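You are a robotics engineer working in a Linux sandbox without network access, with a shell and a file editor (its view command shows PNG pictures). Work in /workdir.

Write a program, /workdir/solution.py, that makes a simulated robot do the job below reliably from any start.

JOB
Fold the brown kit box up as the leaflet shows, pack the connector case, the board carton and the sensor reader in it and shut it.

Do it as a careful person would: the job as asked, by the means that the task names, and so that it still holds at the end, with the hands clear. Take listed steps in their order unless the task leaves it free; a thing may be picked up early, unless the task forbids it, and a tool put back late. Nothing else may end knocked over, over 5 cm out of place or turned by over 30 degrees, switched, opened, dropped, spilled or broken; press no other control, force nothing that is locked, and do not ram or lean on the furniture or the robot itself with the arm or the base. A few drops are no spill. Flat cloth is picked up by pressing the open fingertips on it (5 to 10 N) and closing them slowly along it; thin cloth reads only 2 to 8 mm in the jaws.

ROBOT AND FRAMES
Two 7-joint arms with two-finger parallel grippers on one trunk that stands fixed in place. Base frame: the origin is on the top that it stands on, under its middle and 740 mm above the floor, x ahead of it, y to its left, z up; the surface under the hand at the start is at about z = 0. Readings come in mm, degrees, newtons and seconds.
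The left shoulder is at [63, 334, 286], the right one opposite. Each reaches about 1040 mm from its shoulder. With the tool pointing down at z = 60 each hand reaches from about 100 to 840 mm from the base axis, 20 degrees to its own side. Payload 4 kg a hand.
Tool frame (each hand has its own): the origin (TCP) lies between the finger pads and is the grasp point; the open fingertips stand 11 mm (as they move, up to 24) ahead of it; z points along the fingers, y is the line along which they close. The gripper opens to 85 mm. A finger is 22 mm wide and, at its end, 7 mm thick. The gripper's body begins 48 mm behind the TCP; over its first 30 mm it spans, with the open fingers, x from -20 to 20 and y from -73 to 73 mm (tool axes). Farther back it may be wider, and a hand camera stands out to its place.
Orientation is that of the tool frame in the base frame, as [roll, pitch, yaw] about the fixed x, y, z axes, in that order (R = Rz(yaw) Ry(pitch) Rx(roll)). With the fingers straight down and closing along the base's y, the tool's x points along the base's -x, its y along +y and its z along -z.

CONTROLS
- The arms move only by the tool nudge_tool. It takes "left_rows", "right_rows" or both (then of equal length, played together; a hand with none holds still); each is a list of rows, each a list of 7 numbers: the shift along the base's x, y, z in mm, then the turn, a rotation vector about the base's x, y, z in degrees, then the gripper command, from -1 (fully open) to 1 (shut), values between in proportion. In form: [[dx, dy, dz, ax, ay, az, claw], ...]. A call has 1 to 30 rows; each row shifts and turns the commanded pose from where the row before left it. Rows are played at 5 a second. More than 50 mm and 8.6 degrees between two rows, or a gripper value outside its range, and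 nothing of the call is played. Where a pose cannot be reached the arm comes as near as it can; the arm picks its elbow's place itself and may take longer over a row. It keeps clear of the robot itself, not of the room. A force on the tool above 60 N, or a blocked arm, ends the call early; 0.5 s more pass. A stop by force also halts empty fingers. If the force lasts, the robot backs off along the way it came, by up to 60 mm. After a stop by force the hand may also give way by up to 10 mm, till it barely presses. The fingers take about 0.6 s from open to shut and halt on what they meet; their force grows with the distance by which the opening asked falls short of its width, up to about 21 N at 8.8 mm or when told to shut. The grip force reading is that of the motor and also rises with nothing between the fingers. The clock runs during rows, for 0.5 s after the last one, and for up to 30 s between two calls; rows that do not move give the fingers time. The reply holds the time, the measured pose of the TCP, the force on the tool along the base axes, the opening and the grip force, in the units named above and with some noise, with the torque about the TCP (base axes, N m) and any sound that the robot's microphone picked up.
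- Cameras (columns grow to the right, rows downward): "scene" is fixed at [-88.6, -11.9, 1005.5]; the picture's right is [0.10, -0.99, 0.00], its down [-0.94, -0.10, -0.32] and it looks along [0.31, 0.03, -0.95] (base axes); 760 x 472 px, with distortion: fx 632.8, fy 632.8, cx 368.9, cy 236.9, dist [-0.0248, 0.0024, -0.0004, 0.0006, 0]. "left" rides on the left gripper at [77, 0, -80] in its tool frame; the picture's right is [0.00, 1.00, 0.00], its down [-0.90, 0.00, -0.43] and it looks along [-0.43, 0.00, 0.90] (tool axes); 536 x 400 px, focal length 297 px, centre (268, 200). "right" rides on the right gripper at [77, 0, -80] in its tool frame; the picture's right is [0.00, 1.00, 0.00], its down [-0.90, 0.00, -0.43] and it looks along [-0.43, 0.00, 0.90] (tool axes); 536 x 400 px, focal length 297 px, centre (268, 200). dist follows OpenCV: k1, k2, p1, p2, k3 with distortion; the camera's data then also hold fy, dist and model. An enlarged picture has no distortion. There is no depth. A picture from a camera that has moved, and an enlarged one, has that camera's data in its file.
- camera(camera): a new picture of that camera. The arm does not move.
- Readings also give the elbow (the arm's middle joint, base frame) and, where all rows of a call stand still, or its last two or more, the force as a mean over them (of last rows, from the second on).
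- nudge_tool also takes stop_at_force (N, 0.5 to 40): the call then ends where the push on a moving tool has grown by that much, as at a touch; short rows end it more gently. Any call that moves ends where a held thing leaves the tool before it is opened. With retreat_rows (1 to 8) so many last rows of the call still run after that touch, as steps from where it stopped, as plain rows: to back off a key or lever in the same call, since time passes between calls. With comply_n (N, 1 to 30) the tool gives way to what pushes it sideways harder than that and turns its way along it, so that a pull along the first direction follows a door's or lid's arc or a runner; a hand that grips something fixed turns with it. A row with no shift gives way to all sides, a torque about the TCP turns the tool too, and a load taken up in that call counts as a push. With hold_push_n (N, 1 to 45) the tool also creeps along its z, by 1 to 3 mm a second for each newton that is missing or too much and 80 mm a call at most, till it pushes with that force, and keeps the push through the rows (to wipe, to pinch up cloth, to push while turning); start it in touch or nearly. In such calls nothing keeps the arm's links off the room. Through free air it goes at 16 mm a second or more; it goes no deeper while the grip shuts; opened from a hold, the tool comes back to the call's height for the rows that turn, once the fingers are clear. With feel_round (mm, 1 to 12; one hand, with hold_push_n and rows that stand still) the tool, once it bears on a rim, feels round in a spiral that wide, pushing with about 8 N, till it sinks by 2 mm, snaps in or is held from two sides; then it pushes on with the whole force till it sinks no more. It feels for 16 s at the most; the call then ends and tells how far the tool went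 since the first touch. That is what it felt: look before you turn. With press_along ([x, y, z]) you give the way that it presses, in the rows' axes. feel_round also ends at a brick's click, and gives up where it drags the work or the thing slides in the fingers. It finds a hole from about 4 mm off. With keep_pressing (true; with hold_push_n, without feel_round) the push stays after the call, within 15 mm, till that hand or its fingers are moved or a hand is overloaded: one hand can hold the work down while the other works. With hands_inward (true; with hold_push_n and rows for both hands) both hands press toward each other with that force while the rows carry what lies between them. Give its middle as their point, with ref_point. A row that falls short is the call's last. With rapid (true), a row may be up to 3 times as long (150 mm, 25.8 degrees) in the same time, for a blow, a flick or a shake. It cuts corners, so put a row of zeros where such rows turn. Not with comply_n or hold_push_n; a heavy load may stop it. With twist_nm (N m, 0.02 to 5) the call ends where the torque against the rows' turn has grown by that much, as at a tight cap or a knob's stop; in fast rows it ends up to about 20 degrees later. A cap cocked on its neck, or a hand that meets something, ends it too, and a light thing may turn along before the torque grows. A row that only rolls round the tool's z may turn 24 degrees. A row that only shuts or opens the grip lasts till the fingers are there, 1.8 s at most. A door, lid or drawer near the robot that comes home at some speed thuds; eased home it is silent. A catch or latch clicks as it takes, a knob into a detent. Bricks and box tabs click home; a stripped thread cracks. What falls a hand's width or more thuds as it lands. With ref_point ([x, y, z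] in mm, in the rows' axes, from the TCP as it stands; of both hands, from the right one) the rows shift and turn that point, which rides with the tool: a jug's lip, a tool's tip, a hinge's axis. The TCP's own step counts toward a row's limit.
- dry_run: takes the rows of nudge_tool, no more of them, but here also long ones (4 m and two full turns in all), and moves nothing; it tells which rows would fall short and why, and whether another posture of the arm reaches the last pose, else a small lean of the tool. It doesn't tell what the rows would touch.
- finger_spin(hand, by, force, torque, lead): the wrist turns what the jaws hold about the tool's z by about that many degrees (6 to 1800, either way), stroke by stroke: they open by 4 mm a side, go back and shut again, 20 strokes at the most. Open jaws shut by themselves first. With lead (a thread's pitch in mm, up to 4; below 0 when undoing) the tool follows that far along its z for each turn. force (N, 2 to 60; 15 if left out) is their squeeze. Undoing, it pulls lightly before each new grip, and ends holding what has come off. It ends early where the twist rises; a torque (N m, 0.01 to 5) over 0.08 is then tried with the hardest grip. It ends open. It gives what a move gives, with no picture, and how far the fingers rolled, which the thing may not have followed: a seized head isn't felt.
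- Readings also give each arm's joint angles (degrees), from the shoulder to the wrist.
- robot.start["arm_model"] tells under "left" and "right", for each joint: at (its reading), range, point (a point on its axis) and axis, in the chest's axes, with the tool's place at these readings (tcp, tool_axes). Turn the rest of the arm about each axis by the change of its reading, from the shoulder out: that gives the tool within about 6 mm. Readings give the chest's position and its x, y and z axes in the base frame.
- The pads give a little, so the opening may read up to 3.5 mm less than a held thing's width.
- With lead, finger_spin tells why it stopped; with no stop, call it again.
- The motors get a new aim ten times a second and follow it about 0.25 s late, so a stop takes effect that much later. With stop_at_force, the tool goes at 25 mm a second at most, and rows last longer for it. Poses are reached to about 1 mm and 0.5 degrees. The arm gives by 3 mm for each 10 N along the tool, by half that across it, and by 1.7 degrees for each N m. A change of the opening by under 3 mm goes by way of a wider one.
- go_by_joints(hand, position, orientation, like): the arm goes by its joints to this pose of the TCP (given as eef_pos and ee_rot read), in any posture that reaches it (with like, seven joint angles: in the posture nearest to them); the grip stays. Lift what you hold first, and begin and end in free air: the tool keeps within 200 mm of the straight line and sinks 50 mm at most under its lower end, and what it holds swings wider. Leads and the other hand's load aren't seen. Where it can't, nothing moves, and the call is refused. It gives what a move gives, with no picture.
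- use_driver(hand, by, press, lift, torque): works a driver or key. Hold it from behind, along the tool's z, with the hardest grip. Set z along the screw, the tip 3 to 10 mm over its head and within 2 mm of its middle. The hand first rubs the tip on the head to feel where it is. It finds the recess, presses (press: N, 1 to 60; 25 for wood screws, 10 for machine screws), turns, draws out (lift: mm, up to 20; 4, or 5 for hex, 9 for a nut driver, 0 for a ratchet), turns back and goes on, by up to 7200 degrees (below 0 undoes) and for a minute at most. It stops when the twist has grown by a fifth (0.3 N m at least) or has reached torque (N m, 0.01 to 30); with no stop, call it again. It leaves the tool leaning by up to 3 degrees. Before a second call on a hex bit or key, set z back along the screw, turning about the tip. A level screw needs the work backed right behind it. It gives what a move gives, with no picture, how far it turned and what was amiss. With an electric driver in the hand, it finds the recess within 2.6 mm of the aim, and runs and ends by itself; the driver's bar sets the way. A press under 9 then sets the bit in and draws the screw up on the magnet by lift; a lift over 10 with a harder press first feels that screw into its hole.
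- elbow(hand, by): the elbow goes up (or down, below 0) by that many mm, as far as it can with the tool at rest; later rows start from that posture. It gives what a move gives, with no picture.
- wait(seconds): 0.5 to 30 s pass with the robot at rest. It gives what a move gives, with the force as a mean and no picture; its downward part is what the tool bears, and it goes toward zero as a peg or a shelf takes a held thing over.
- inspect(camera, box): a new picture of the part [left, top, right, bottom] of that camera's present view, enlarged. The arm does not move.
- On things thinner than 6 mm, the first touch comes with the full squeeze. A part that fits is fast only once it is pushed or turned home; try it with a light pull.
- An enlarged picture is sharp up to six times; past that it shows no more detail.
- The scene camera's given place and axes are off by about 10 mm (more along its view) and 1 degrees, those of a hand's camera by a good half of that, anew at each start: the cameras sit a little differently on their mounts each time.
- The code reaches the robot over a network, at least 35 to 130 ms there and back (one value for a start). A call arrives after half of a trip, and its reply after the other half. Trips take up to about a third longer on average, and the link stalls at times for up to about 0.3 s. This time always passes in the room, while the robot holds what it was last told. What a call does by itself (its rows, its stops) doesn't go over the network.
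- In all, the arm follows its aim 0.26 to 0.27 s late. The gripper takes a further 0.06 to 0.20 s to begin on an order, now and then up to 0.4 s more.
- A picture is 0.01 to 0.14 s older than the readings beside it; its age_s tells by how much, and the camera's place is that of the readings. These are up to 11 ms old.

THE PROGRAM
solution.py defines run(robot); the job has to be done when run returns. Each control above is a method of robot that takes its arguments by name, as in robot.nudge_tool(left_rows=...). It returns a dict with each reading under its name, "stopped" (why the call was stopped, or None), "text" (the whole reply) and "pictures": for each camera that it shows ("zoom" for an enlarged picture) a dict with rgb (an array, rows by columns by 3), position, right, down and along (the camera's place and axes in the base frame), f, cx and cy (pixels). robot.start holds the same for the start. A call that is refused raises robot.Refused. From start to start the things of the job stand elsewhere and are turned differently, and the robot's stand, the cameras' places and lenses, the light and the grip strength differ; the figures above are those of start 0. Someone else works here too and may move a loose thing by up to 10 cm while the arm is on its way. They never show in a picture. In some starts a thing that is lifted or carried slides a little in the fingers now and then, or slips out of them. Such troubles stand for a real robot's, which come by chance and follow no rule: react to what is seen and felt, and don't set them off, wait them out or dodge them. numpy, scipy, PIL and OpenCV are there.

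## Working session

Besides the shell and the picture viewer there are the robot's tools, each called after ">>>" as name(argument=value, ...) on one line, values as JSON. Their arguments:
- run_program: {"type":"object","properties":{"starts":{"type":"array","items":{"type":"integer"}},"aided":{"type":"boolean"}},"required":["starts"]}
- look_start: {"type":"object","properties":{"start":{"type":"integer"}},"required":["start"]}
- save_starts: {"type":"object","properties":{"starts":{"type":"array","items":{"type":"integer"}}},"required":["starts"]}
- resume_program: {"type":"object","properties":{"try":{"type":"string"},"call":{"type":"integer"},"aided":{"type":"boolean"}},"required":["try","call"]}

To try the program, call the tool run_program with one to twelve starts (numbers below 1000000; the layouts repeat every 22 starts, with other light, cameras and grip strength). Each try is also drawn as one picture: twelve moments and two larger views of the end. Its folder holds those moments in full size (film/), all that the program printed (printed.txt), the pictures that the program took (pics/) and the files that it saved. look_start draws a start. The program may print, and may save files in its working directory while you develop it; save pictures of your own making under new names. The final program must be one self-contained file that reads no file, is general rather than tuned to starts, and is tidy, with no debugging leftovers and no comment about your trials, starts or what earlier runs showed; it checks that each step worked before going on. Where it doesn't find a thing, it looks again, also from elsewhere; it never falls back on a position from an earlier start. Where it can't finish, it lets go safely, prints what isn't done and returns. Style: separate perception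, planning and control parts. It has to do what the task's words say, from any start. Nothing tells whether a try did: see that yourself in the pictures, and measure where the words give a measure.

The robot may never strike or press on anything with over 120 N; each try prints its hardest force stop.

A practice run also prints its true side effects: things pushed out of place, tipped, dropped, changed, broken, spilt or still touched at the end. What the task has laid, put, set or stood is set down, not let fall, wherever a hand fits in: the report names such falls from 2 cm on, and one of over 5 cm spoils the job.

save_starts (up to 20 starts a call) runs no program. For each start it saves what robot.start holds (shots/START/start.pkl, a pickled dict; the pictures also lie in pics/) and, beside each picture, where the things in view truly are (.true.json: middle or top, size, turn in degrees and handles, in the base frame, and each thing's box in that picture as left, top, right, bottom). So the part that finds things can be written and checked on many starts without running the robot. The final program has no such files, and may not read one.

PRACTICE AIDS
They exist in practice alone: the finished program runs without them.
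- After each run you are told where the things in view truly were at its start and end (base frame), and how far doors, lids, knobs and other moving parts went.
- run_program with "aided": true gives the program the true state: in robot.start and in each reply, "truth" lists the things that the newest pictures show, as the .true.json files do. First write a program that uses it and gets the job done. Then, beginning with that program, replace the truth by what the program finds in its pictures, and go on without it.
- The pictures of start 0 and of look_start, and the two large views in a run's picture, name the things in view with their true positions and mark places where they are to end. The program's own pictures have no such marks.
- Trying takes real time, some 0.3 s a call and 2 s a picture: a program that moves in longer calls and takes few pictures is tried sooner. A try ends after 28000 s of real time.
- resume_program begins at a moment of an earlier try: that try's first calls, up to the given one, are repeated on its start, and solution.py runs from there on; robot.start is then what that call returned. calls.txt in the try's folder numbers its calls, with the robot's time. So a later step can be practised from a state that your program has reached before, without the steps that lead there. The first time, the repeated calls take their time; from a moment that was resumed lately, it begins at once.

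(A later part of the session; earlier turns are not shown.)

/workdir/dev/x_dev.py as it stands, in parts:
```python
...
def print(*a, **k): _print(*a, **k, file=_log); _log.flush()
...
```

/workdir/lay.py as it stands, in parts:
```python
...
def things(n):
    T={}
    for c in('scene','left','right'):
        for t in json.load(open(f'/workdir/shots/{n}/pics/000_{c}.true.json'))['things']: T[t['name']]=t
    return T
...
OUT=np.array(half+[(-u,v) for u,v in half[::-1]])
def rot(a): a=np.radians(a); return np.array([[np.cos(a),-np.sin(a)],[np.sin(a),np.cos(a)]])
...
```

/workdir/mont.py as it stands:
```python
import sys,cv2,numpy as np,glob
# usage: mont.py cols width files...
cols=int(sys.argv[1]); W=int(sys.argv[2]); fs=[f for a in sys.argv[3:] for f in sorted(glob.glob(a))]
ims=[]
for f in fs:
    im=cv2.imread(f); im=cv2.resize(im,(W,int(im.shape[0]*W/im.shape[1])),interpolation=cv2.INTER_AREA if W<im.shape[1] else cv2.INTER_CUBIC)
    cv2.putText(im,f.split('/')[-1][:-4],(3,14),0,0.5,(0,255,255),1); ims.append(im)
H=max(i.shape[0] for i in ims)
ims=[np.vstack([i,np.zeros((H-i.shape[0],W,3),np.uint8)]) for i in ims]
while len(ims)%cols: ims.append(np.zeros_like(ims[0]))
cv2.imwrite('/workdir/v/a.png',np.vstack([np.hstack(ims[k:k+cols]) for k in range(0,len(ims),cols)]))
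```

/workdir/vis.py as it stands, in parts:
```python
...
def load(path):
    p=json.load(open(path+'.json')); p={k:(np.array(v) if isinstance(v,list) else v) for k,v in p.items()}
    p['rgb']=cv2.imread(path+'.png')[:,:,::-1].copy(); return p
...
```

>>> run_program(starts=[0,1,2,5,9,11,16,17], aided=true)

```text
start 0: the program ran to its end; ended at 43 s after 16 calls; force stops 0; side effects: none; picture: runs/052_start0/film.png
truly, at the start (base frame, mm): brown kit box middle [152.0, -25.0, 2.0], turned -60.0 degrees; connector case middle [272.0, 316.0, 9.0], turned -127.0 degrees; brown kit box inside top [154.0, -24.0, 3.0], turned -60.0 degrees; board carton middle [183.0, 201.0, 9.0], turned 22.0 degrees; sensor reader middle [236.0, -201.0, 9.0], turned -159.0 degrees; box leaflet middle [518.0, -38.0, 133.0], turned -89.0 degrees; brown kit box right lid wing middle [325.0, -24.0, 2.0], turned to 0.0 degrees (shut 90.0, open 0.0); brown kit box right back ear middle [266.0, -70.0, 2.0], turned to 0.0 degrees (shut 90.0, open 0.0); brown kit box lid flap middle [337.0, 82.0, 2.0], turned to 0.0 degrees (shut 90.0, open 0.0); brown kit box lid middle [280.0, 49.0, 2.0], turned to -0.0 degrees (shut 90.0, open 0.0); brown kit box back wall middle [218.0, 13.0, 2.0], turned to -0.0 degrees (shut 90.0, open 0.0); brown kit box right side middle [201.0, -108.0, 2.0], turned to 0.0 degrees (shut 90.0, open 0.0); brown kit box left lid wing middle [239.0, 124.0, 2.0], turned to 0.0 degrees (shut 90.0, open 0.0); brown kit box left back ear middle [170.0, 96.0, 2.0], turned to 0.0 degrees (shut 90.0, open 0.0); brown kit box right front ear middle [134.0, -147.0, 2.0], turned to -0.0 degrees (shut 90.0, open 0.0); brown kit box left side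 middle [104.0, 58.0, 2.0], turned to 0.0 degrees (shut 90.0, open 0.0)
truly, at the end (base frame, mm): brown kit box middle [152.0, -25.0, 2.0], turned -60.0 degrees; connector case middle [272.0, 316.0, 9.0], turned -127.0 degrees; brown kit box inside top [154.0, -24.0, 3.0], turned -60.0 degrees; board carton middle [183.0, 201.0, 9.0], turned 22.0 degrees; sensor reader middle [236.0, -201.0, 9.0], turned -159.0 degrees; brown kit box right back ear middle [266.0, -70.0, 2.0], turned to 0.0 degrees (shut 90.0, open 0.0); brown kit box left lid wing middle [239.0, 124.0, 2.0], turned to 0.0 degrees (shut 90.0, open 0.0); brown kit box right side middle [201.0, -108.0, 2.0], turned to 0.0 degrees (shut 90.0, open 0.0); brown kit box left back ear middle [170.0, 96.0, 2.0], turned to 0.0 degrees (shut 90.0, open 0.0); brown kit box right lid wing middle [325.0, -24.0, 2.0], turned to 0.0 degrees (shut 90.0, open 0.0); brown kit box right front ear middle [134.0, -147.0, 2.0], turned to -0.0 degrees (shut 90.0, open 0.0); brown kit box lid flap middle [337.0, 82.0, 2.0], turned to 0.0 degrees (shut 90.0, open 0.0); brown kit box lid middle [280.0, 49.0, 2.0], turned to -0.0 degrees (shut 90.0, open 0.0); brown kit box back wall middle [218.0, 13.0, 2.0], turned to -0.0 degrees (shut 90.0, open 0.0); brown kit box front wall middle [86.0, -64.0, 2.0], turned to -0.0 degrees (shut 90.0, open 0.0); box leaflet middle [518.0, -38.0, 133.0], turned -89.0 degrees
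truly, parts that move: brown kit box right lid wing turns from 90 (shut) to 0 (open) degrees: 0 at the start, 0 to 0 on the way, 0 at the end; brown kit box right back ear turns from 90 (shut) to 0 (open) degrees: 0 at the start, 0 to 0 on the way, 0 at the end; brown kit box lid flap turns from 90 (shut) to 0 (open) degrees: 0 at the start, 0 to 0 on the way, 0 at the end; brown kit box lid turns from 90 (shut) to 0 (open) degrees: -0 at the start, -0 to -0 on the way, -0 at the end; brown kit box back wall turns from 90 (shut) to 0 (open) degrees: -0 at the start, -0 to -0 on the way, -0 at the end; brown kit box right side turns from 90 (shut) to 0 (open) degrees: 0 at the start, 0 to 0 on the way, 0 at the end; brown kit box left lid wing turns from 90 (shut) to 0 (open) degrees: 0 at the start, 0 to 0 on the way, 0 at the end; brown kit box left back ear turns from 90 (shut) to 0 (open) degrees: 0 at the start, 0 to 0 on the way, 0 at the end

start 1: the program ran to its end; ended at 35 s after 14 calls; force stops 0; side effects: none; picture: runs/052_start1/film.png
truly, at the start (base frame, mm): brown kit box middle [78.0, 160.0, 2.0], turned -125.0 degrees; connector case middle [178.0, 377.0, 9.0], turned 160.0 degrees; brown kit box inside top [79.0, 159.0, 3.0], turned -125.0 degrees; board carton middle [300.0, 427.0, 9.0], turned -144.0 degrees; sensor reader middle [112.0, -118.0, 9.0], turned -5.0 degrees; box leaflet middle [488.0, 164.0, 133.0], turned -92.0 degrees; brown kit box lid flap middle [253.0, 36.0, 2.0], turned to 0.0 degrees (shut 90.0, open 0.0); brown kit box left lid wing middle [250.0, 144.0, 2.0], turned to 0.0 degrees (shut 90.0, open 0.0); brown kit box lid middle [198.0, 75.0, 2.0], turned to -0.0 degrees (shut 90.0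, open 0.0); brown kit box right lid wing middle [151.0, 3.0, 2.0], turned to 0.0 degrees (shut 90.0, open 0.0); brown kit box left back ear middle [195.0, 194.0, 2.0], turned to 0.0 degrees (shut 90.0, open 0.0); brown kit box back wall middle [140.0, 116.0, 2.0], turned to -0.0 degrees (shut 90.0, open 0.0); hub hood middle [245.0, 825.0, 40.0], turned -90.0 degrees; brown kit box right back ear middle [85.0, 38.0, 2.0], turned to 0.0 degrees (shut 90.0, open 0.0); brown kit box left side middle [133.0, 238.0, 2.0], turned to 0.0 degrees (shut 90.0, open 0.0); brown kit box right side middle [23.0, 81.0, 2.0], turned to 0.0 degrees (shut 90.0, open 0.0)
truly, at the end (base frame, mm): brown kit box middle [78.0, 160.0, 2.0], turned -125.0 degrees; connector case middle [178.0, 377.0, 9.0], turned 160.0 degrees; brown kit box inside top [79.0, 159.0, 3.0], turned -125.0 degrees; board carton middle [300.0, 427.0, 9.0], turned -144.0 degrees; sensor reader middle [112.0, -118.0, 9.0], turned -5.0 degrees; brown kit box left lid wing middle [250.0, 144.0, 2.0], turned to 0.0 degrees (shut 90.0, open 0.0); brown kit box left back ear middle [195.0, 194.0, 2.0], turned to 0.0 degrees (shut 90.0, open 0.0); brown kit box lid middle [198.0, 75.0, 2.0], turned to -0.0 degrees (shut 90.0, open 0.0); box leaflet middle [488.0, 164.0, 133.0], turned -92.0 degrees; brown kit box back wall middle [140.0, 116.0, 2.0], turned to -0.0 degrees (shut 90.0, open 0.0); brown kit box lid flap middle [253.0, 36.0, 2.0], turned to 0.0 degrees (shut 90.0, open 0.0); brown kit box left side middle [133.0, 238.0, 2.0], turned to 0.0 degrees (shut 90.0, open 0.0); brown kit box right lid wing middle [151.0, 3.0, 2.0], turned to 0.0 degrees (shut 90.0, open 0.0); brown kit box right back ear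 middle [85.0, 38.0, 2.0], turned to 0.0 degrees (shut 90.0, open 0.0); brown kit box left front ear middle [70.0, 283.0, 2.0], turned to -0.0 degrees (shut 90.0, open 0.0); brown kit box front wall middle [16.0, 203.0, 2.0], turned to -0.0 degrees (shut 90.0, open 0.0)
truly, parts that move: brown kit box lid flap turns from 90 (shut) to 0 (open) degrees: 0 at the start, 0 to 0 on the way, 0 at the end; brown kit box left lid wing turns from 90 (shut) to 0 (open) degrees: 0 at the start, 0 to 0 on the way, 0 at the end; brown kit box lid turns from 90 (shut) to 0 (open) degrees: -0 at the start, -0 to -0 on the way, -0 at the end; brown kit box right lid wing turns from 90 (shut) to 0 (open) degrees: 0 at the start, 0 to 0 on the way, 0 at the end; brown kit box left back ear turns from 90 (shut) to 0 (open) degrees: 0 at the start, 0 to 0 on the way, 0 at the end; brown kit box back wall turns from 90 (shut) to 0 (open) degrees: -0 at the start, -0 to -0 on the way, -0 at the end; brown kit box right back ear turns from 90 (shut) to 0 (open) degrees: 0 at the start, 0 to 0 on the way, 0 at the end; brown kit box left side turns from 90 (shut) to 0 (open) degrees: 0 at the start, 0 to 0 on the way, 0 at the end

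start 2: the program ran to its end; ended at 33 s after 16 calls; force stops 0; side effects: none; picture: runs/052_start2/film.png
truly, at the start (base frame, mm): brown kit box middle [158.0, 11.0, 2.0], turned -115.0 degrees; connector case middle [323.0, 147.0, 9.0], turned -168.0 degrees; brown kit box inside top [160.0, 10.0, 3.0], turned -115.0 degrees; board carton middle [228.0, 163.0, 9.0], turned 104.0 degrees; sensor reader middle [160.0, -264.0, 9.0], turned 66.0 degrees; box leaflet middle [498.0, 87.0, 133.0], turned -96.0 degrees; brown kit box lid flap middle [351.0, -81.0, 2.0], turned to -0.0 degrees (shut 90.0, open 0.0); brown kit box left lid wing middle [330.0, 24.0, 2.0], turned to 0.0 degrees (shut 90.0, open 0.0); brown kit box left back ear middle [268.0, 65.0, 2.0], turned to 0.0 degrees (shut 90.0, open 0.0); brown kit box lid middle [291.0, -53.0, 2.0], turned to -0.0 degrees (shut 90.0, open 0.0); brown kit box right lid wing middle [257.0, -131.0, 2.0], turned to 0.0 degrees (shut 90.0, open 0.0); brown kit box left side middle [200.0, 97.0, 2.0], turned to -0.0 degrees (shut 90.0, open 0.0); brown kit box back wall middle [227.0, -22.0, 2.0], turned to 0.0 degrees (shut 90.0, open 0.0); brown kit box right back ear middle [185.0, -108.0, 2.0], turned to 0.0 degrees (shut 90.0, open 0.0); brown kit box left front ear middle [129.0, 130.0, 2.0], turned to 0.0 degrees (shut 90.0, open 0.0)
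truly, at the end (base frame, mm): brown kit box middle [158.0, 11.0, 2.0], turned -115.0 degrees; connector case middle [323.0, 147.0, 9.0], turned -168.0 degrees; brown kit box inside top [160.0, 10.0, 3.0], turned -115.0 degrees; board carton middle [228.0, 163.0, 9.0], turned 104.0 degrees; sensor reader middle [160.0, -264.0, 9.0], turned 66.0 degrees; brown kit box right lid wing middle [257.0, -131.0, 2.0], turned to 0.0 degrees (shut 90.0, open 0.0); brown kit box right back ear middle [185.0, -108.0, 2.0], turned to 0.0 degrees (shut 90.0, open 0.0); brown kit box lid middle [291.0, -53.0, 2.0], turned to -0.0 degrees (shut 90.0, open 0.0); brown kit box left side middle [200.0, 97.0, 2.0], turned to -0.0 degrees (shut 90.0, open 0.0); brown kit box back wall middle [227.0, -22.0, 2.0], turned to 0.0 degrees (shut 90.0, open 0.0); brown kit box lid flap middle [351.0, -81.0, 2.0], turned to -0.0 degrees (shut 90.0, open 0.0); brown kit box left back ear middle [268.0, 65.0, 2.0], turned to 0.0 degrees (shut 90.0, open 0.0); brown kit box left front ear middle [129.0, 130.0, 2.0], turned to 0.0 degrees (shut 90.0, open 0.0); brown kit box right side middle [117.0, -76.0, 2.0], turned to -0.0 degrees (shut 90.0, open 0.0); box leaflet middle [498.0, 87.0, 133.0], turned -96.0 degrees; brown kit box left lid wing middle [330.0, 24.0, 2.0], turned to 0.0 degrees (shut 90.0, open 0.0)
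truly, parts that move: brown kit box lid flap turns from 90 (shut) to 0 (open) degrees: -0 at the start, -0 to -0 on the way, -0 at the end; brown kit box left lid wing turns from 90 (shut) to 0 (open) degrees: 0 at the start, 0 to 0 on the way, 0 at the end; brown kit box left back ear turns from 90 (shut) to 0 (open) degrees: 0 at the start, 0 to 0 on the way, 0 at the end; brown kit box lid turns from 90 (shut) to 0 (open) degrees: -0 at the start, -0 to -0 on the way, -0 at the end; brown kit box right lid wing turns from 90 (shut) to 0 (open) degrees: 0 at the start, 0 to 0 on the way, 0 at the end; brown kit box left side turns from 90 (shut) to 0 (open) degrees: -0 at the start, -0 to -0 on the way, -0 at the end; brown kit box back wall turns from 90 (shut) to 0 (open) degrees: 0 at the start, 0 to 0 on the way, 0 at the end; brown kit box right back ear turns from 90 (shut) to 0 (open) degrees: 0 at the start, 0 to 0 on the way, 0 at the end

start 5: the program ran to its end; ended at 30 s after 16 calls; force stops 0; side effects: none; picture: runs/052_start5/film.png
truly, at the start (base frame, mm): brown kit box middle [169.0, -64.0, 2.0], turned -92.0 degrees; connector case middle [64.0, 165.0, 9.0], turned 88.0 degrees; brown kit box inside top [171.0, -64.0, 3.0], turned -92.0 degrees; board carton middle [285.0, 93.0, 9.0], turned -120.0 degrees; sensor reader middle [311.0, -263.0, 9.0], turned -24.0 degrees; box leaflet middle [499.0, 90.0, 133.0], turned -84.0 degrees; brown kit box left lid wing middle [322.0, 16.0, 2.0], turned to 0.0 degrees (shut 90.0, open 0.0); brown kit box lid flap middle [383.0, -72.0, 2.0], turned to 0.0 degrees (shut 90.0, open 0.0); brown kit box right lid wing middle [316.0, -156.0, 2.0], turned to 0.0 degrees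 (shut 90.0, open 0.0); brown kit box lid middle [316.0, -70.0, 2.0], turned to -0.0 degrees (shut 90.0, open 0.0); brown kit box right back ear middle [241.0, -163.0, 2.0], turned to 0.0 degrees (shut 90.0, open 0.0); brown kit box left back ear middle [248.0, 29.0, 2.0], turned to 0.0 degrees (shut 90.0, open 0.0); brown kit box back wall middle [245.0, -67.0, 2.0], turned to -0.0 degrees (shut 90.0, open 0.0); brown kit box right side middle [166.0, -161.0, 2.0], turned to 0.0 degrees (shut 90.0, open 0.0); brown kit box left side middle [173.0, 32.0, 2.0], turned to 0.0 degrees (shut 90.0, open 0.0); brown kit box right front ear middle [88.0, -157.0, 2.0], turned to -0.0 degrees (shut 90.0, open 0.0)
truly, at the end (base frame, mm): brown kit box middle [169.0, -64.0, 2.0], turned -92.0 degrees; connector case middle [64.0, 165.0, 9.0], turned 88.0 degrees; brown kit box inside top [171.0, -64.0, 3.0], turned -92.0 degrees; board carton middle [285.0, 93.0, 9.0], turned -120.0 degrees; sensor reader middle [311.0, -263.0, 9.0], turned -24.0 degrees; brown kit box back wall middle [245.0, -67.0, 2.0], turned to -0.0 degrees (shut 90.0, open 0.0); brown kit box right back ear middle [241.0, -163.0, 2.0], turned to 0.0 degrees (shut 90.0, open 0.0); brown kit box lid middle [316.0, -70.0, 2.0], turned to -0.0 degrees (shut 90.0, open 0.0); brown kit box right lid wing middle [316.0, -156.0, 2.0], turned to 0.0 degrees (shut 90.0, open 0.0); brown kit box right side middle [166.0, -161.0, 2.0], turned to 0.0 degrees (shut 90.0, open 0.0); brown kit box lid flap middle [383.0, -72.0, 2.0], turned to 0.0 degrees (shut 90.0, open 0.0); brown kit box left back ear middle [248.0, 29.0, 2.0], turned to 0.0 degrees (shut 90.0, open 0.0); brown kit box left lid wing middle [322.0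, 16.0, 2.0], turned to 0.0 degrees (shut 90.0, open 0.0); box leaflet middle [499.0, 90.0, 133.0], turned -84.0 degrees; brown kit box left side middle [173.0, 32.0, 2.0], turned to 0.0 degrees (shut 90.0, open 0.0); brown kit box front wall middle [93.0, -62.0, 2.0], turned to -0.0 degrees (shut 90.0, open 0.0)
truly, parts that move: brown kit box left lid wing turns from 90 (shut) to 0 (open) degrees: 0 at the start, 0 to 0 on the way, 0 at the end; brown kit box lid flap turns from 90 (shut) to 0 (open) degrees: 0 at the start, 0 to 0 on the way, 0 at the end; brown kit box right lid wing turns from 90 (shut) to 0 (open) degrees: 0 at the start, 0 to 0 on the way, 0 at the end; brown kit box lid turns from 90 (shut) to 0 (open) degrees: -0 at the start, -0 to -0 on the way, -0 at the end; brown kit box right back ear turns from 90 (shut) to 0 (open) degrees: 0 at the start, 0 to 0 on the way, 0 at the end; brown kit box left back ear turns from 90 (shut) to 0 (open) degrees: 0 at the start, 0 to 0 on the way, 0 at the end; brown kit box back wall turns from 90 (shut) to 0 (open) degrees: -0 at the start, -0 to -0 on the way, -0 at the end; brown kit box right side turns from 90 (shut) to 0 (open) degrees: 0 at the start, 0 to 0 on the way, 0 at the end

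start 9: the program ran to its end; ended at 35 s after 14 calls; force stops 0; side effects: none; picture: runs/052_start9/film.png
truly, at the start (base frame, mm): brown kit box middle [147.0, 15.0, 2.0], turned -106.0 degrees; connector case middle [65.0, 210.0, 9.0], turned -24.0 degrees; brown kit box inside top [149.0, 14.0, 3.0], turned -106.0 degrees; board carton middle [283.0, 220.0, 9.0], turned 156.0 degrees; sensor reader middle [23.0, -122.0, 9.0], turned 32.0 degrees; box leaflet middle [498.0, 42.0, 133.0], turned -94.0 degrees; brown kit box lid flap middle [352.0, -46.0, 2.0], turned to 0.0 degrees (shut 90.0, open 0.0); brown kit box left lid wing middle [315.0, 55.0, 2.0], turned to 0.0 degrees (shut 90.0, open 0.0); brown kit box lid middle [289.0, -27.0, 2.0], turned to -0.0 degrees (shut 90.0, open 0.0); brown kit box left back ear middle [247.0, 85.0, 2.0], turned to 0.0 degrees (shut 90.0, open 0.0); brown kit box back wall middle [221.0, -7.0, 2.0], turned to -0.0 degrees (shut 90.0, open 0.0); brown kit box right lid wing middle [267.0, -110.0, 2.0], turned to 0.0 degrees (shut 90.0, open 0.0); brown kit box right back ear middle [193.0, -98.0, 2.0], turned to 0.0 degrees (shut 90.0, open 0.0); brown kit box left side middle [175.0, 107.0, 2.0], turned to 0.0 degrees (shut 90.0, open 0.0); brown kit box right side middle [120.0, -77.0, 2.0], turned to 0.0 degrees (shut 90.0, open 0.0); brown kit box left front ear middle [100.0, 129.0, 2.0], turned to -0.0 degrees (shut 90.0, open 0.0)
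truly, at the end (base frame, mm): brown kit box middle [147.0, 15.0, 2.0], turned -106.0 degrees; connector case middle [65.0, 210.0, 9.0], turned -24.0 degrees; brown kit box inside top [149.0, 14.0, 3.0], turned -106.0 degrees; board carton middle [283.0, 220.0, 9.0], turned 156.0 degrees; sensor reader middle [23.0, -122.0, 9.0], turned 32.0 degrees; brown kit box right lid wing middle [267.0, -110.0, 2.0], turned to 0.0 degrees (shut 90.0, open 0.0); brown kit box right back ear middle [193.0, -98.0, 2.0], turned to 0.0 degrees (shut 90.0, open 0.0); brown kit box left back ear middle [247.0, 85.0, 2.0], turned to 0.0 degrees (shut 90.0, open 0.0); brown kit box lid middle [289.0, -27.0, 2.0], turned to -0.0 degrees (shut 90.0, open 0.0); brown kit box left side middle [175.0, 107.0, 2.0], turned to 0.0 degrees (shut 90.0, open 0.0); brown kit box back wall middle [221.0, -7.0, 2.0], turned to -0.0 degrees (shut 90.0, open 0.0); brown kit box lid flap middle [352.0, -46.0, 2.0], turned to 0.0 degrees (shut 90.0, open 0.0); brown kit box left lid wing middle [315.0, 55.0, 2.0], turned to 0.0 degrees (shut 90.0, open 0.0); brown kit box right side middle [120.0, -77.0, 2.0], turned to 0.0 degrees (shut 90.0, open 0.0); brown kit box left front ear middle [100.0, 129.0, 2.0], turned to -0.0 degrees (shut 90.0, open 0.0); box leaflet middle [498.0, 42.0, 133.0], turned -94.0 degrees
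truly, parts that move: brown kit box lid flap turns from 90 (shut) to 0 (open) degrees: 0 at the start, 0 to 0 on the way, 0 at the end; brown kit box left lid wing turns from 90 (shut) to 0 (open) degrees: 0 at the start, 0 to 0 on the way, 0 at the end; brown kit box lid turns from 90 (shut) to 0 (open) degrees: -0 at the start, -0 to -0 on the way, -0 at the end; brown kit box left back ear turns from 90 (shut) to 0 (open) degrees: 0 at the start, 0 to 0 on the way, 0 at the end; brown kit box back wall turns from 90 (shut) to 0 (open) degrees: -0 at the start, -0 to -0 on the way, -0 at the end; brown kit box right lid wing turns from 90 (shut) to 0 (open) degrees: 0 at the start, 0 to 0 on the way, 0 at the end; brown kit box right back ear turns from 90 (shut) to 0 (open) degrees: 0 at the start, 0 to 0 on the way, 0 at the end; brown kit box left side turns from 90 (shut) to 0 (open) degrees: 0 at the start, 0 to 0 on the way, 0 at the end

start 11: the program ran to its end; ended at 43 s after 16 calls; force stops 0; side effects: none; picture: runs/052_start11/film.png
truly, at the start (base frame, mm): brown kit box middle [159.0, 128.0, 2.0], turned -115.0 degrees; connector case middle [187.0, 338.0, 9.0], turned 137.0 degrees; board carton middle [334.0, 268.0, 9.0], turned -94.0 degrees; sensor reader middle [163.0, -170.0, 9.0], turned -83.0 degrees; box leaflet middle [500.0, 54.0, 133.0], turned -87.0 degrees; brown kit box lid flap middle [353.0, 37.0, 2.0], turned to 0.0 degrees (shut 90.0, open 0.0); brown kit box lid middle [293.0, 66.0, 2.0], turned to -0.0 degrees (shut 90.0, open 0.0); brown kit box left lid wing middle [331.0, 142.0, 2.0], turned to 0.0 degrees (shut 90.0, open 0.0); brown kit box right lid wing middle [258.0, -13.0, 2.0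], turned to 0.0 degrees (shut 90.0, open 0.0); brown kit box back wall middle [228.0, 96.0, 2.0], turned to -0.0 degrees (shut 90.0, open 0.0); brown kit box left back ear middle [268.0, 183.0, 2.0], turned to 0.0 degrees (shut 90.0, open 0.0); brown kit box right back ear middle [187.0, 10.0, 2.0], turned to 0.0 degrees (shut 90.0, open 0.0); brown kit box left side middle [200.0, 215.0, 2.0], turned to 0.0 degrees (shut 90.0, open 0.0); brown kit box right side middle [118.0, 41.0, 2.0], turned to 0.0 degrees (shut 90.0, open 0.0); hub hood middle [245.0, 725.0, 40.0], turned -90.0 degrees; brown kit box front wall middle [90.0, 161.0, 2.0], turned to -0.0 degrees (shut 90.0, open 0.0)
truly, at the end (base frame, mm): brown kit box middle [159.0, 128.0, 2.0], turned -115.0 degrees; connector case middle [187.0, 338.0, 9.0], turned 137.0 degrees; brown kit box inside top [161.0, 128.0, 3.0], turned -115.0 degrees; board carton middle [334.0, 268.0, 9.0], turned -94.0 degrees; sensor reader middle [163.0, -170.0, 9.0], turned -83.0 degrees; brown kit box left back ear middle [268.0, 183.0, 2.0], turned to 0.0 degrees (shut 90.0, open 0.0); brown kit box left side middle [200.0, 215.0, 2.0], turned to 0.0 degrees (shut 90.0, open 0.0); brown kit box back wall middle [228.0, 96.0, 2.0], turned to -0.0 degrees (shut 90.0, open 0.0); brown kit box left lid wing middle [331.0, 142.0, 2.0], turned to 0.0 degrees (shut 90.0, open 0.0); brown kit box right lid wing middle [258.0, -13.0, 2.0], turned to 0.0 degrees (shut 90.0, open 0.0); brown kit box lid middle [293.0, 66.0, 2.0], turned to -0.0 degrees (shut 90.0, open 0.0); brown kit box right back ear middle [187.0, 10.0, 2.0], turned to 0.0 degrees (shut 90.0, open 0.0); brown kit box left front ear middle [130.0, 248.0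, 2.0], turned to -0.0 degrees (shut 90.0, open 0.0); brown kit box front wall middle [90.0, 161.0, 2.0], turned to -0.0 degrees (shut 90.0, open 0.0); brown kit box lid flap middle [353.0, 37.0, 2.0], turned to 0.0 degrees (shut 90.0, open 0.0); box leaflet middle [500.0, 54.0, 133.0], turned -87.0 degrees
truly, parts that move: brown kit box lid flap turns from 90 (shut) to 0 (open) degrees: 0 at the start, 0 to 0 on the way, 0 at the end; brown kit box lid turns from 90 (shut) to 0 (open) degrees: -0 at the start, -0 to -0 on the way, -0 at the end; brown kit box left lid wing turns from 90 (shut) to 0 (open) degrees: 0 at the start, 0 to 0 on the way, 0 at the end; brown kit box right lid wing turns from 90 (shut) to 0 (open) degrees: 0 at the start, 0 to 0 on the way, 0 at the end; brown kit box back wall turns from 90 (shut) to 0 (open) degrees: -0 at the start, -0 to -0 on the way, -0 at the end; brown kit box left back ear turns from 90 (shut) to 0 (open) degrees: 0 at the start, 0 to 0 on the way, 0 at the end; brown kit box right back ear turns from 90 (shut) to 0 (open) degrees: 0 at the start, 0 to 0 on the way, 0 at the end; brown kit box left side turns from 90 (shut) to 0 (open) degrees: 0 at the start, 0 to 0 on the way, 0 at the end

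start 16: the program ran to its end; ended at 43 s after 16 calls; force stops 0; side effects: none; picture: runs/052_start16/film.png
truly, at the start (base frame, mm): brown kit box middle [94.0, 139.0, 2.0], turned -90.0 degrees; connector case middle [192.0, 318.0, 9.0], turned -4.0 degrees; brown kit box inside top [95.0, 139.0, 3.0], turned -90.0 degrees; board carton middle [242.0, 431.0, 9.0], turned 134.0 degrees; sensor reader middle [191.0, -109.0, 9.0], turned 135.0 degrees; box leaflet middle [490.0, 121.0, 133.0], turned -84.0 degrees; brown kit box lid flap middle [307.0, 139.0, 2.0], turned to 0.0 degrees (shut 90.0, open 0.0); brown kit box right lid wing middle [243.0, 53.0, 2.0], turned to 0.0 degrees (shut 90.0, open 0.0); brown kit box lid middle [241.0, 139.0, 2.0], turned to -0.0 degrees (shut 90.0, open 0.0); brown kit box right back ear middle [169.0, 43.0, 2.0], turned to 0.0 degrees (shut 90.0, open 0.0); hub hood middle [245.0, 825.0, 40.0], turned -90.0 degrees; brown kit box left lid wing middle [244.0, 225.0, 2.0], turned to 0.0 degrees (shut 90.0, open 0.0); brown kit box back wall middle [170.0, 139.0, 2.0], turned to -0.0 degrees (shut 90.0, open 0.0); brown kit box right side middle [93.0, 43.0, 2.0], turned to 0.0 degrees (shut 90.0, open 0.0); brown kit box left back ear middle [170.0, 235.0, 2.0], turned to 0.0 degrees (shut 90.0, open 0.0)
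truly, at the end (base frame, mm): brown kit box middle [94.0, 139.0, 2.0], turned -90.0 degrees; connector case middle [192.0, 318.0, 9.0], turned -4.0 degrees; brown kit box inside top [95.0, 139.0, 3.0], turned -90.0 degrees; board carton middle [242.0, 431.0, 9.0], turned 134.0 degrees; sensor reader middle [191.0, -109.0, 9.0], turned 135.0 degrees; brown kit box lid middle [241.0, 139.0, 2.0], turned to -0.0 degrees (shut 90.0, open 0.0); brown kit box left lid wing middle [244.0, 225.0, 2.0], turned to 0.0 degrees (shut 90.0, open 0.0); brown kit box lid flap middle [307.0, 139.0, 2.0], turned to 0.0 degrees (shut 90.0, open 0.0); brown kit box back wall middle [170.0, 139.0, 2.0], turned to -0.0 degrees (shut 90.0, open 0.0); brown kit box left back ear middle [170.0, 235.0, 2.0], turned to 0.0 degrees (shut 90.0, open 0.0); brown kit box right lid wing middle [243.0, 53.0, 2.0], turned to 0.0 degrees (shut 90.0, open 0.0); box leaflet middle [490.0, 121.0, 133.0], turned -84.0 degrees; brown kit box right back ear middle [169.0, 43.0, 2.0], turned to 0.0 degrees (shut 90.0, open 0.0); brown kit box left side middle [94.0, 236.0, 2.0], turned to 0.0 degrees (shut 90.0, open 0.0); brown kit box right side middle [93.0, 43.0, 2.0], turned to 0.0 degrees (shut 90.0, open 0.0); brown kit box front wall middle [17.0, 140.0, 2.0], turned to -0.0 degrees (shut 90.0, open 0.0)
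truly, parts that move: brown kit box lid flap turns from 90 (shut) to 0 (open) degrees: 0 at the start, 0 to 0 on the way, 0 at the end; brown kit box right lid wing turns from 90 (shut) to 0 (open) degrees: 0 at the start, 0 to 0 on the way, 0 at the end; brown kit box lid turns from 90 (shut) to 0 (open) degrees: -0 at the start, -0 to -0 on the way, -0 at the end; brown kit box right back ear turns from 90 (shut) to 0 (open) degrees: 0 at the start, 0 to 0 on the way, 0 at the end; brown kit box left lid wing turns from 90 (shut) to 0 (open) degrees: 0 at the start, 0 to 0 on the way, 0 at the end; brown kit box back wall turns from 90 (shut) to 0 (open) degrees: -0 at the start, -0 to -0 on the way, -0 at the end; brown kit box right side turns from 90 (shut) to 0 (open) degrees: 0 at the start, 0 to 0 on the way, 0 at the end; brown kit box left back ear turns from 90 (shut) to 0 (open) degrees: 0 at the start, 0 to 0 on the way, 0 at the end

start 17: the program ran to its end; ended at 26 s after 14 calls; force stops 0; side effects: none; picture: runs/052_start17/film.png
truly, at the start (base frame, mm): brown kit box middle [176.0, -1.0, 2.0], turned -98.0 degrees; connector case middle [243.0, 218.0, 9.0], turned -1.0 degrees; brown kit box inside top [178.0, -1.0, 3.0], turned -98.0 degrees; board carton middle [123.0, 188.0, 9.0], turned 168.0 degrees; sensor reader middle [52.0, -188.0, 9.0], turned 93.0 degrees; box leaflet middle [512.0, 126.0, 133.0], turned -89.0 degrees; brown kit box lid flap middle [388.0, -32.0, 2.0], turned to 0.0 degrees (shut 90.0, open 0.0); brown kit box lid middle [322.0, -22.0, 2.0], turned to -0.0 degrees (shut 90.0, open 0.0); brown kit box right lid wing middle [312.0, -108.0, 2.0], turned to 0.0 degrees (shut 90.0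, open 0.0); brown kit box left lid wing middle [337.0, 63.0, 2.0], turned to 0.0 degrees (shut 90.0, open 0.0); brown kit box back wall middle [252.0, -12.0, 2.0], turned to -0.0 degrees (shut 90.0, open 0.0); brown kit box right back ear middle [237.0, -107.0, 2.0], turned to 0.0 degrees (shut 90.0, open 0.0); brown kit box left back ear middle [265.0, 83.0, 2.0], turned to 0.0 degrees (shut 90.0, open 0.0); brown kit box right side middle [163.0, -96.0, 2.0], turned to 0.0 degrees (shut 90.0, open 0.0); brown kit box left side middle [190.0, 94.0, 2.0], turned to 0.0 degrees (shut 90.0, open 0.0); brown kit box front wall middle [101.0, 10.0, 2.0], turned to -0.0 degrees (shut 90.0, open 0.0)
truly, at the end (base frame, mm): brown kit box middle [176.0, -1.0, 2.0], turned -98.0 degrees; connector case middle [243.0, 218.0, 9.0], turned -1.0 degrees; brown kit box inside top [178.0, -1.0, 3.0], turned -98.0 degrees; board carton middle [123.0, 188.0, 9.0], turned 168.0 degrees; sensor reader middle [52.0, -188.0, 9.0], turned 93.0 degrees; brown kit box right back ear middle [237.0, -107.0, 2.0], turned to 0.0 degrees (shut 90.0, open 0.0); brown kit box right lid wing middle [312.0, -108.0, 2.0], turned to 0.0 degrees (shut 90.0, open 0.0); brown kit box left back ear middle [265.0, 83.0, 2.0], turned to 0.0 degrees (shut 90.0, open 0.0); brown kit box right side middle [163.0, -96.0, 2.0], turned to 0.0 degrees (shut 90.0, open 0.0); brown kit box left side middle [190.0, 94.0, 2.0], turned to 0.0 degrees (shut 90.0, open 0.0); brown kit box back wall middle [252.0, -12.0, 2.0], turned to -0.0 degrees (shut 90.0, open 0.0); brown kit box lid middle [322.0, -22.0, 2.0], turned to -0.0 degrees (shut 90.0, open 0.0); brown kit box left lid wing middle [337.0, 63.0, 2.0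], turned to 0.0 degrees (shut 90.0, open 0.0); brown kit box left front ear middle [114.0, 105.0, 2.0], turned to -0.0 degrees (shut 90.0, open 0.0); brown kit box lid flap middle [388.0, -32.0, 2.0], turned to 0.0 degrees (shut 90.0, open 0.0); box leaflet middle [512.0, 126.0, 133.0], turned -89.0 degrees
truly, parts that move: brown kit box lid flap turns from 90 (shut) to 0 (open) degrees: 0 at the start, 0 to 0 on the way, 0 at the end; brown kit box lid turns from 90 (shut) to 0 (open) degrees: -0 at the start, -0 to -0 on the way, -0 at the end; brown kit box right lid wing turns from 90 (shut) to 0 (open) degrees: 0 at the start, 0 to 0 on the way, 0 at the end; brown kit box left lid wing turns from 90 (shut) to 0 (open) degrees: 0 at the start, 0 to 0 on the way, 0 at the end; brown kit box back wall turns from 90 (shut) to 0 (open) degrees: -0 at the start, -0 to -0 on the way, -0 at the end; brown kit box right back ear turns from 90 (shut) to 0 (open) degrees: 0 at the start, 0 to 0 on the way, 0 at the end; brown kit box left back ear turns from 90 (shut) to 0 (open) degrees: 0 at the start, 0 to 0 on the way, 0 at the end; brown kit box right side turns from 90 (shut) to 0 (open) degrees: 0 at the start, 0 to 0 on the way, 0 at the end
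```

```bash
cd /workdir; for d in $(ls -d runs/* | tail -8); do echo $d $(tail -1 $d/log.txt); done; ls $d $d/pics
```

```text
runs/052_start0 real 35.71377515792847 1797882782.0936518
runs/052_start1 real 29.994063138961792 1797882766.4297528
runs/052_start11 real 35.82955622673035 1797882768.192262
runs/052_start16 real 35.470109939575195 1797882784.5796041
runs/052_start17 real 26.49300479888916 1797882766.4577498
runs/052_start2 real 30.258344888687134 1797882785.059766
runs/052_start5 real 28.189444065093994 1797882784.9054408
runs/052_start9 real 31.805962085723877 1797882768.1112862
runs/052_start9:
calls.txt
film
film.png
log.txt
pics
printed.txt
shot005.pkl
shot006.pkl
shot008.pkl
shot009.pkl
shot013.pkl
shot014.pkl
solution.py

runs/052_start9/pics:
000_left.json
000_left.png
000_right.json
000_right.png
000_scene.json
000_scene.png
006_left.json
006_left.png
007_right.json
007_right.png
010_left.json
010_left.png
011_right.json
011_right.png
017_left.json
017_left.png
018_right.json
018_right.png
```

```bash
cd /workdir; python3 mont.py 3 536 $(for s in 0 16; do ls runs/052_start$s/pics/*_left.png | tail -3;  ls runs/052_start$s/pics/*_right.png | tail -3; done)
```

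```text
(no output)
```

View /workdir/v/a.png

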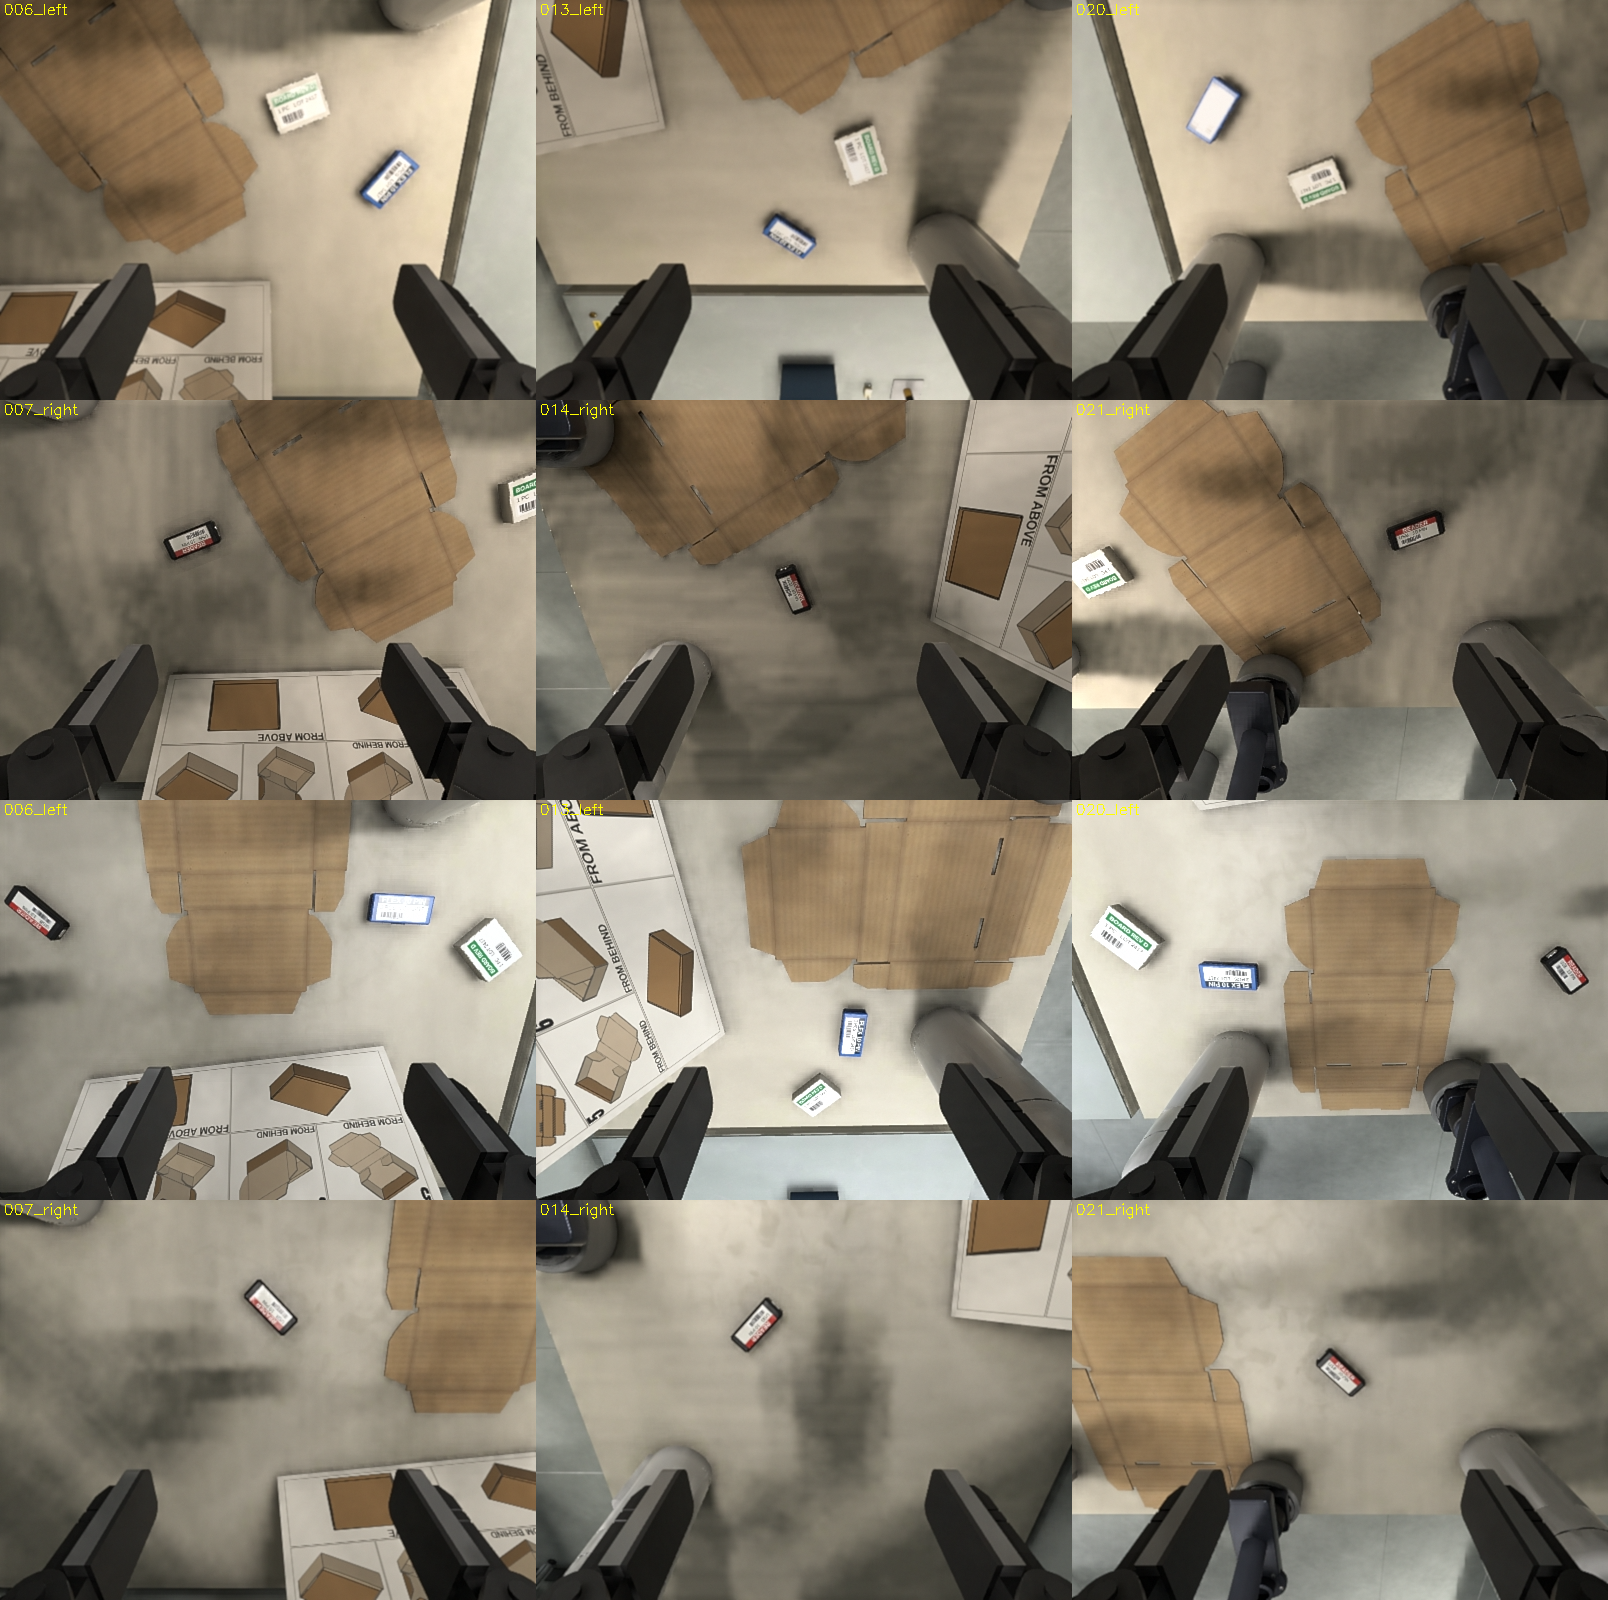

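```bash
cd /workdir && cat > chk.py <<'E'
import pickle,glob,numpy as np,cv2
from lay import OUT,rot,things
np.set_printoptions(precision=2,suppress=True,linewidth=200)
def proj(p,P):
    d=P-p['position']; z=d@p['along']; return np.c_[d@p['right']/z*p['f']+p['cx'],d@p['down']/z*p['f']+p['cy']]
for d in sorted(glob.glob('runs/052_*')):
    n=int(d.split('start')[1]); b=things(n)['brown kit box']; s=''
    for f in sorted(glob.glob(d+'/shot*.pkl')):
        p=pickle.load(open(f,'rb'))['pic']; im=p['rgb'].astype(float)+2; m=np.zeros(im.shape[:2],np.uint8)
        P=np.c_[OUT@rot(b['yaw']).T+b['centre'][:2],np.full(len(OUT),3)]
        cv2.fillPoly(m,[proj(p,P).astype(np.int32)],1); ins=cv2.erode(m,np.ones((25,25)))>0; out=(cv2.dilate(m,np.ones((60,60)))>0)&~(cv2.dilate(m,np.ones((25,25)))>0)
        ins[250:]=0; out[250:]=0; r=np.log(im[...,0]/im[...,2])
        if ins.sum()>100: s+=' | %.2f %.2f/%.2f %.2f'%(*np.percentile(r[out],[30,90]),*np.percentile(r[ins],[5,50]))
    print(n,s)
E
python3 chk.py; python3 - <<'E'
import cv2
a=cv2.imread('/workdir/runs/052_start0/pics/020_left.png')[0:300,200:536]; b=cv2.imread('/workdir/runs/052_start16/pics/020_left.png')[30:330,100:436]
cv2.imwrite('/workdir/v/a.png',cv2.resize(cv2.hconcat([a,b]),None,fx=2.3,fy=2.3,interpolation=cv2.INTER_CUBIC))
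E
```

```text
0  | 0.24 0.28/0.56 0.59 | 0.21 0.23/0.51 0.55 | 0.23 0.27/0.56 0.60 | 0.22 0.24/0.51 0.55 | 0.24 0.28/0.56 0.59 | 0.21 0.24/0.51 0.54
1  | 0.05 0.07/0.32 0.35 | 0.10 0.13/0.37 0.40 | 0.06 0.08/0.32 0.35 | 0.09 0.13/0.37 0.39 | 0.06 0.07/0.33 0.35 | 0.11 0.13/0.38 0.40
11  | 0.10 0.12/0.38 0.41 | 0.11 0.13/0.39 0.42 | 0.10 0.11/0.38 0.41 | 0.11 0.12/0.41 0.45 | 0.10 0.12/0.38 0.42 | 0.12 0.13/0.39 0.43
16  | 0.10 0.13/0.42 0.45 | 0.15 0.17/0.47 0.50 | 0.10 0.12/0.41 0.45 | 0.10 0.12/0.42 0.45 | 0.14 0.16/0.46 0.49
17  | 0.12 0.14/0.41 0.44 | 0.17 0.19/0.46 0.49 | 0.12 0.15/0.41 0.44 | 0.17 0.35/0.46 0.50 | 0.13 0.14/0.42 0.46 | 0.17 0.19/0.46 0.50
2  | 0.08 0.10/0.36 0.39 | 0.07 0.09/0.35 0.38 | 0.09 0.10/0.36 0.39 | 0.07 0.09/0.35 0.40 | 0.09 0.10/0.37 0.41 | 0.07 0.09/0.36 0.40
5  | 0.15 0.18/0.45 0.49 | 0.24 0.27/0.53 0.57 | 0.15 0.18/0.44 0.46 | 0.24 0.28/0.54 0.57 | 0.16 0.19/0.46 0.50 | 0.25 0.28/0.54 0.58
9  | 0.10 0.13/0.41 0.44 | 0.05 0.06/0.34 0.37 | 0.10 0.12/0.41 0.44 | 0.04 0.07/0.24 0.38 | 0.10 0.13/0.41 0.45 | 0.05 0.07/0.34 0.38
```

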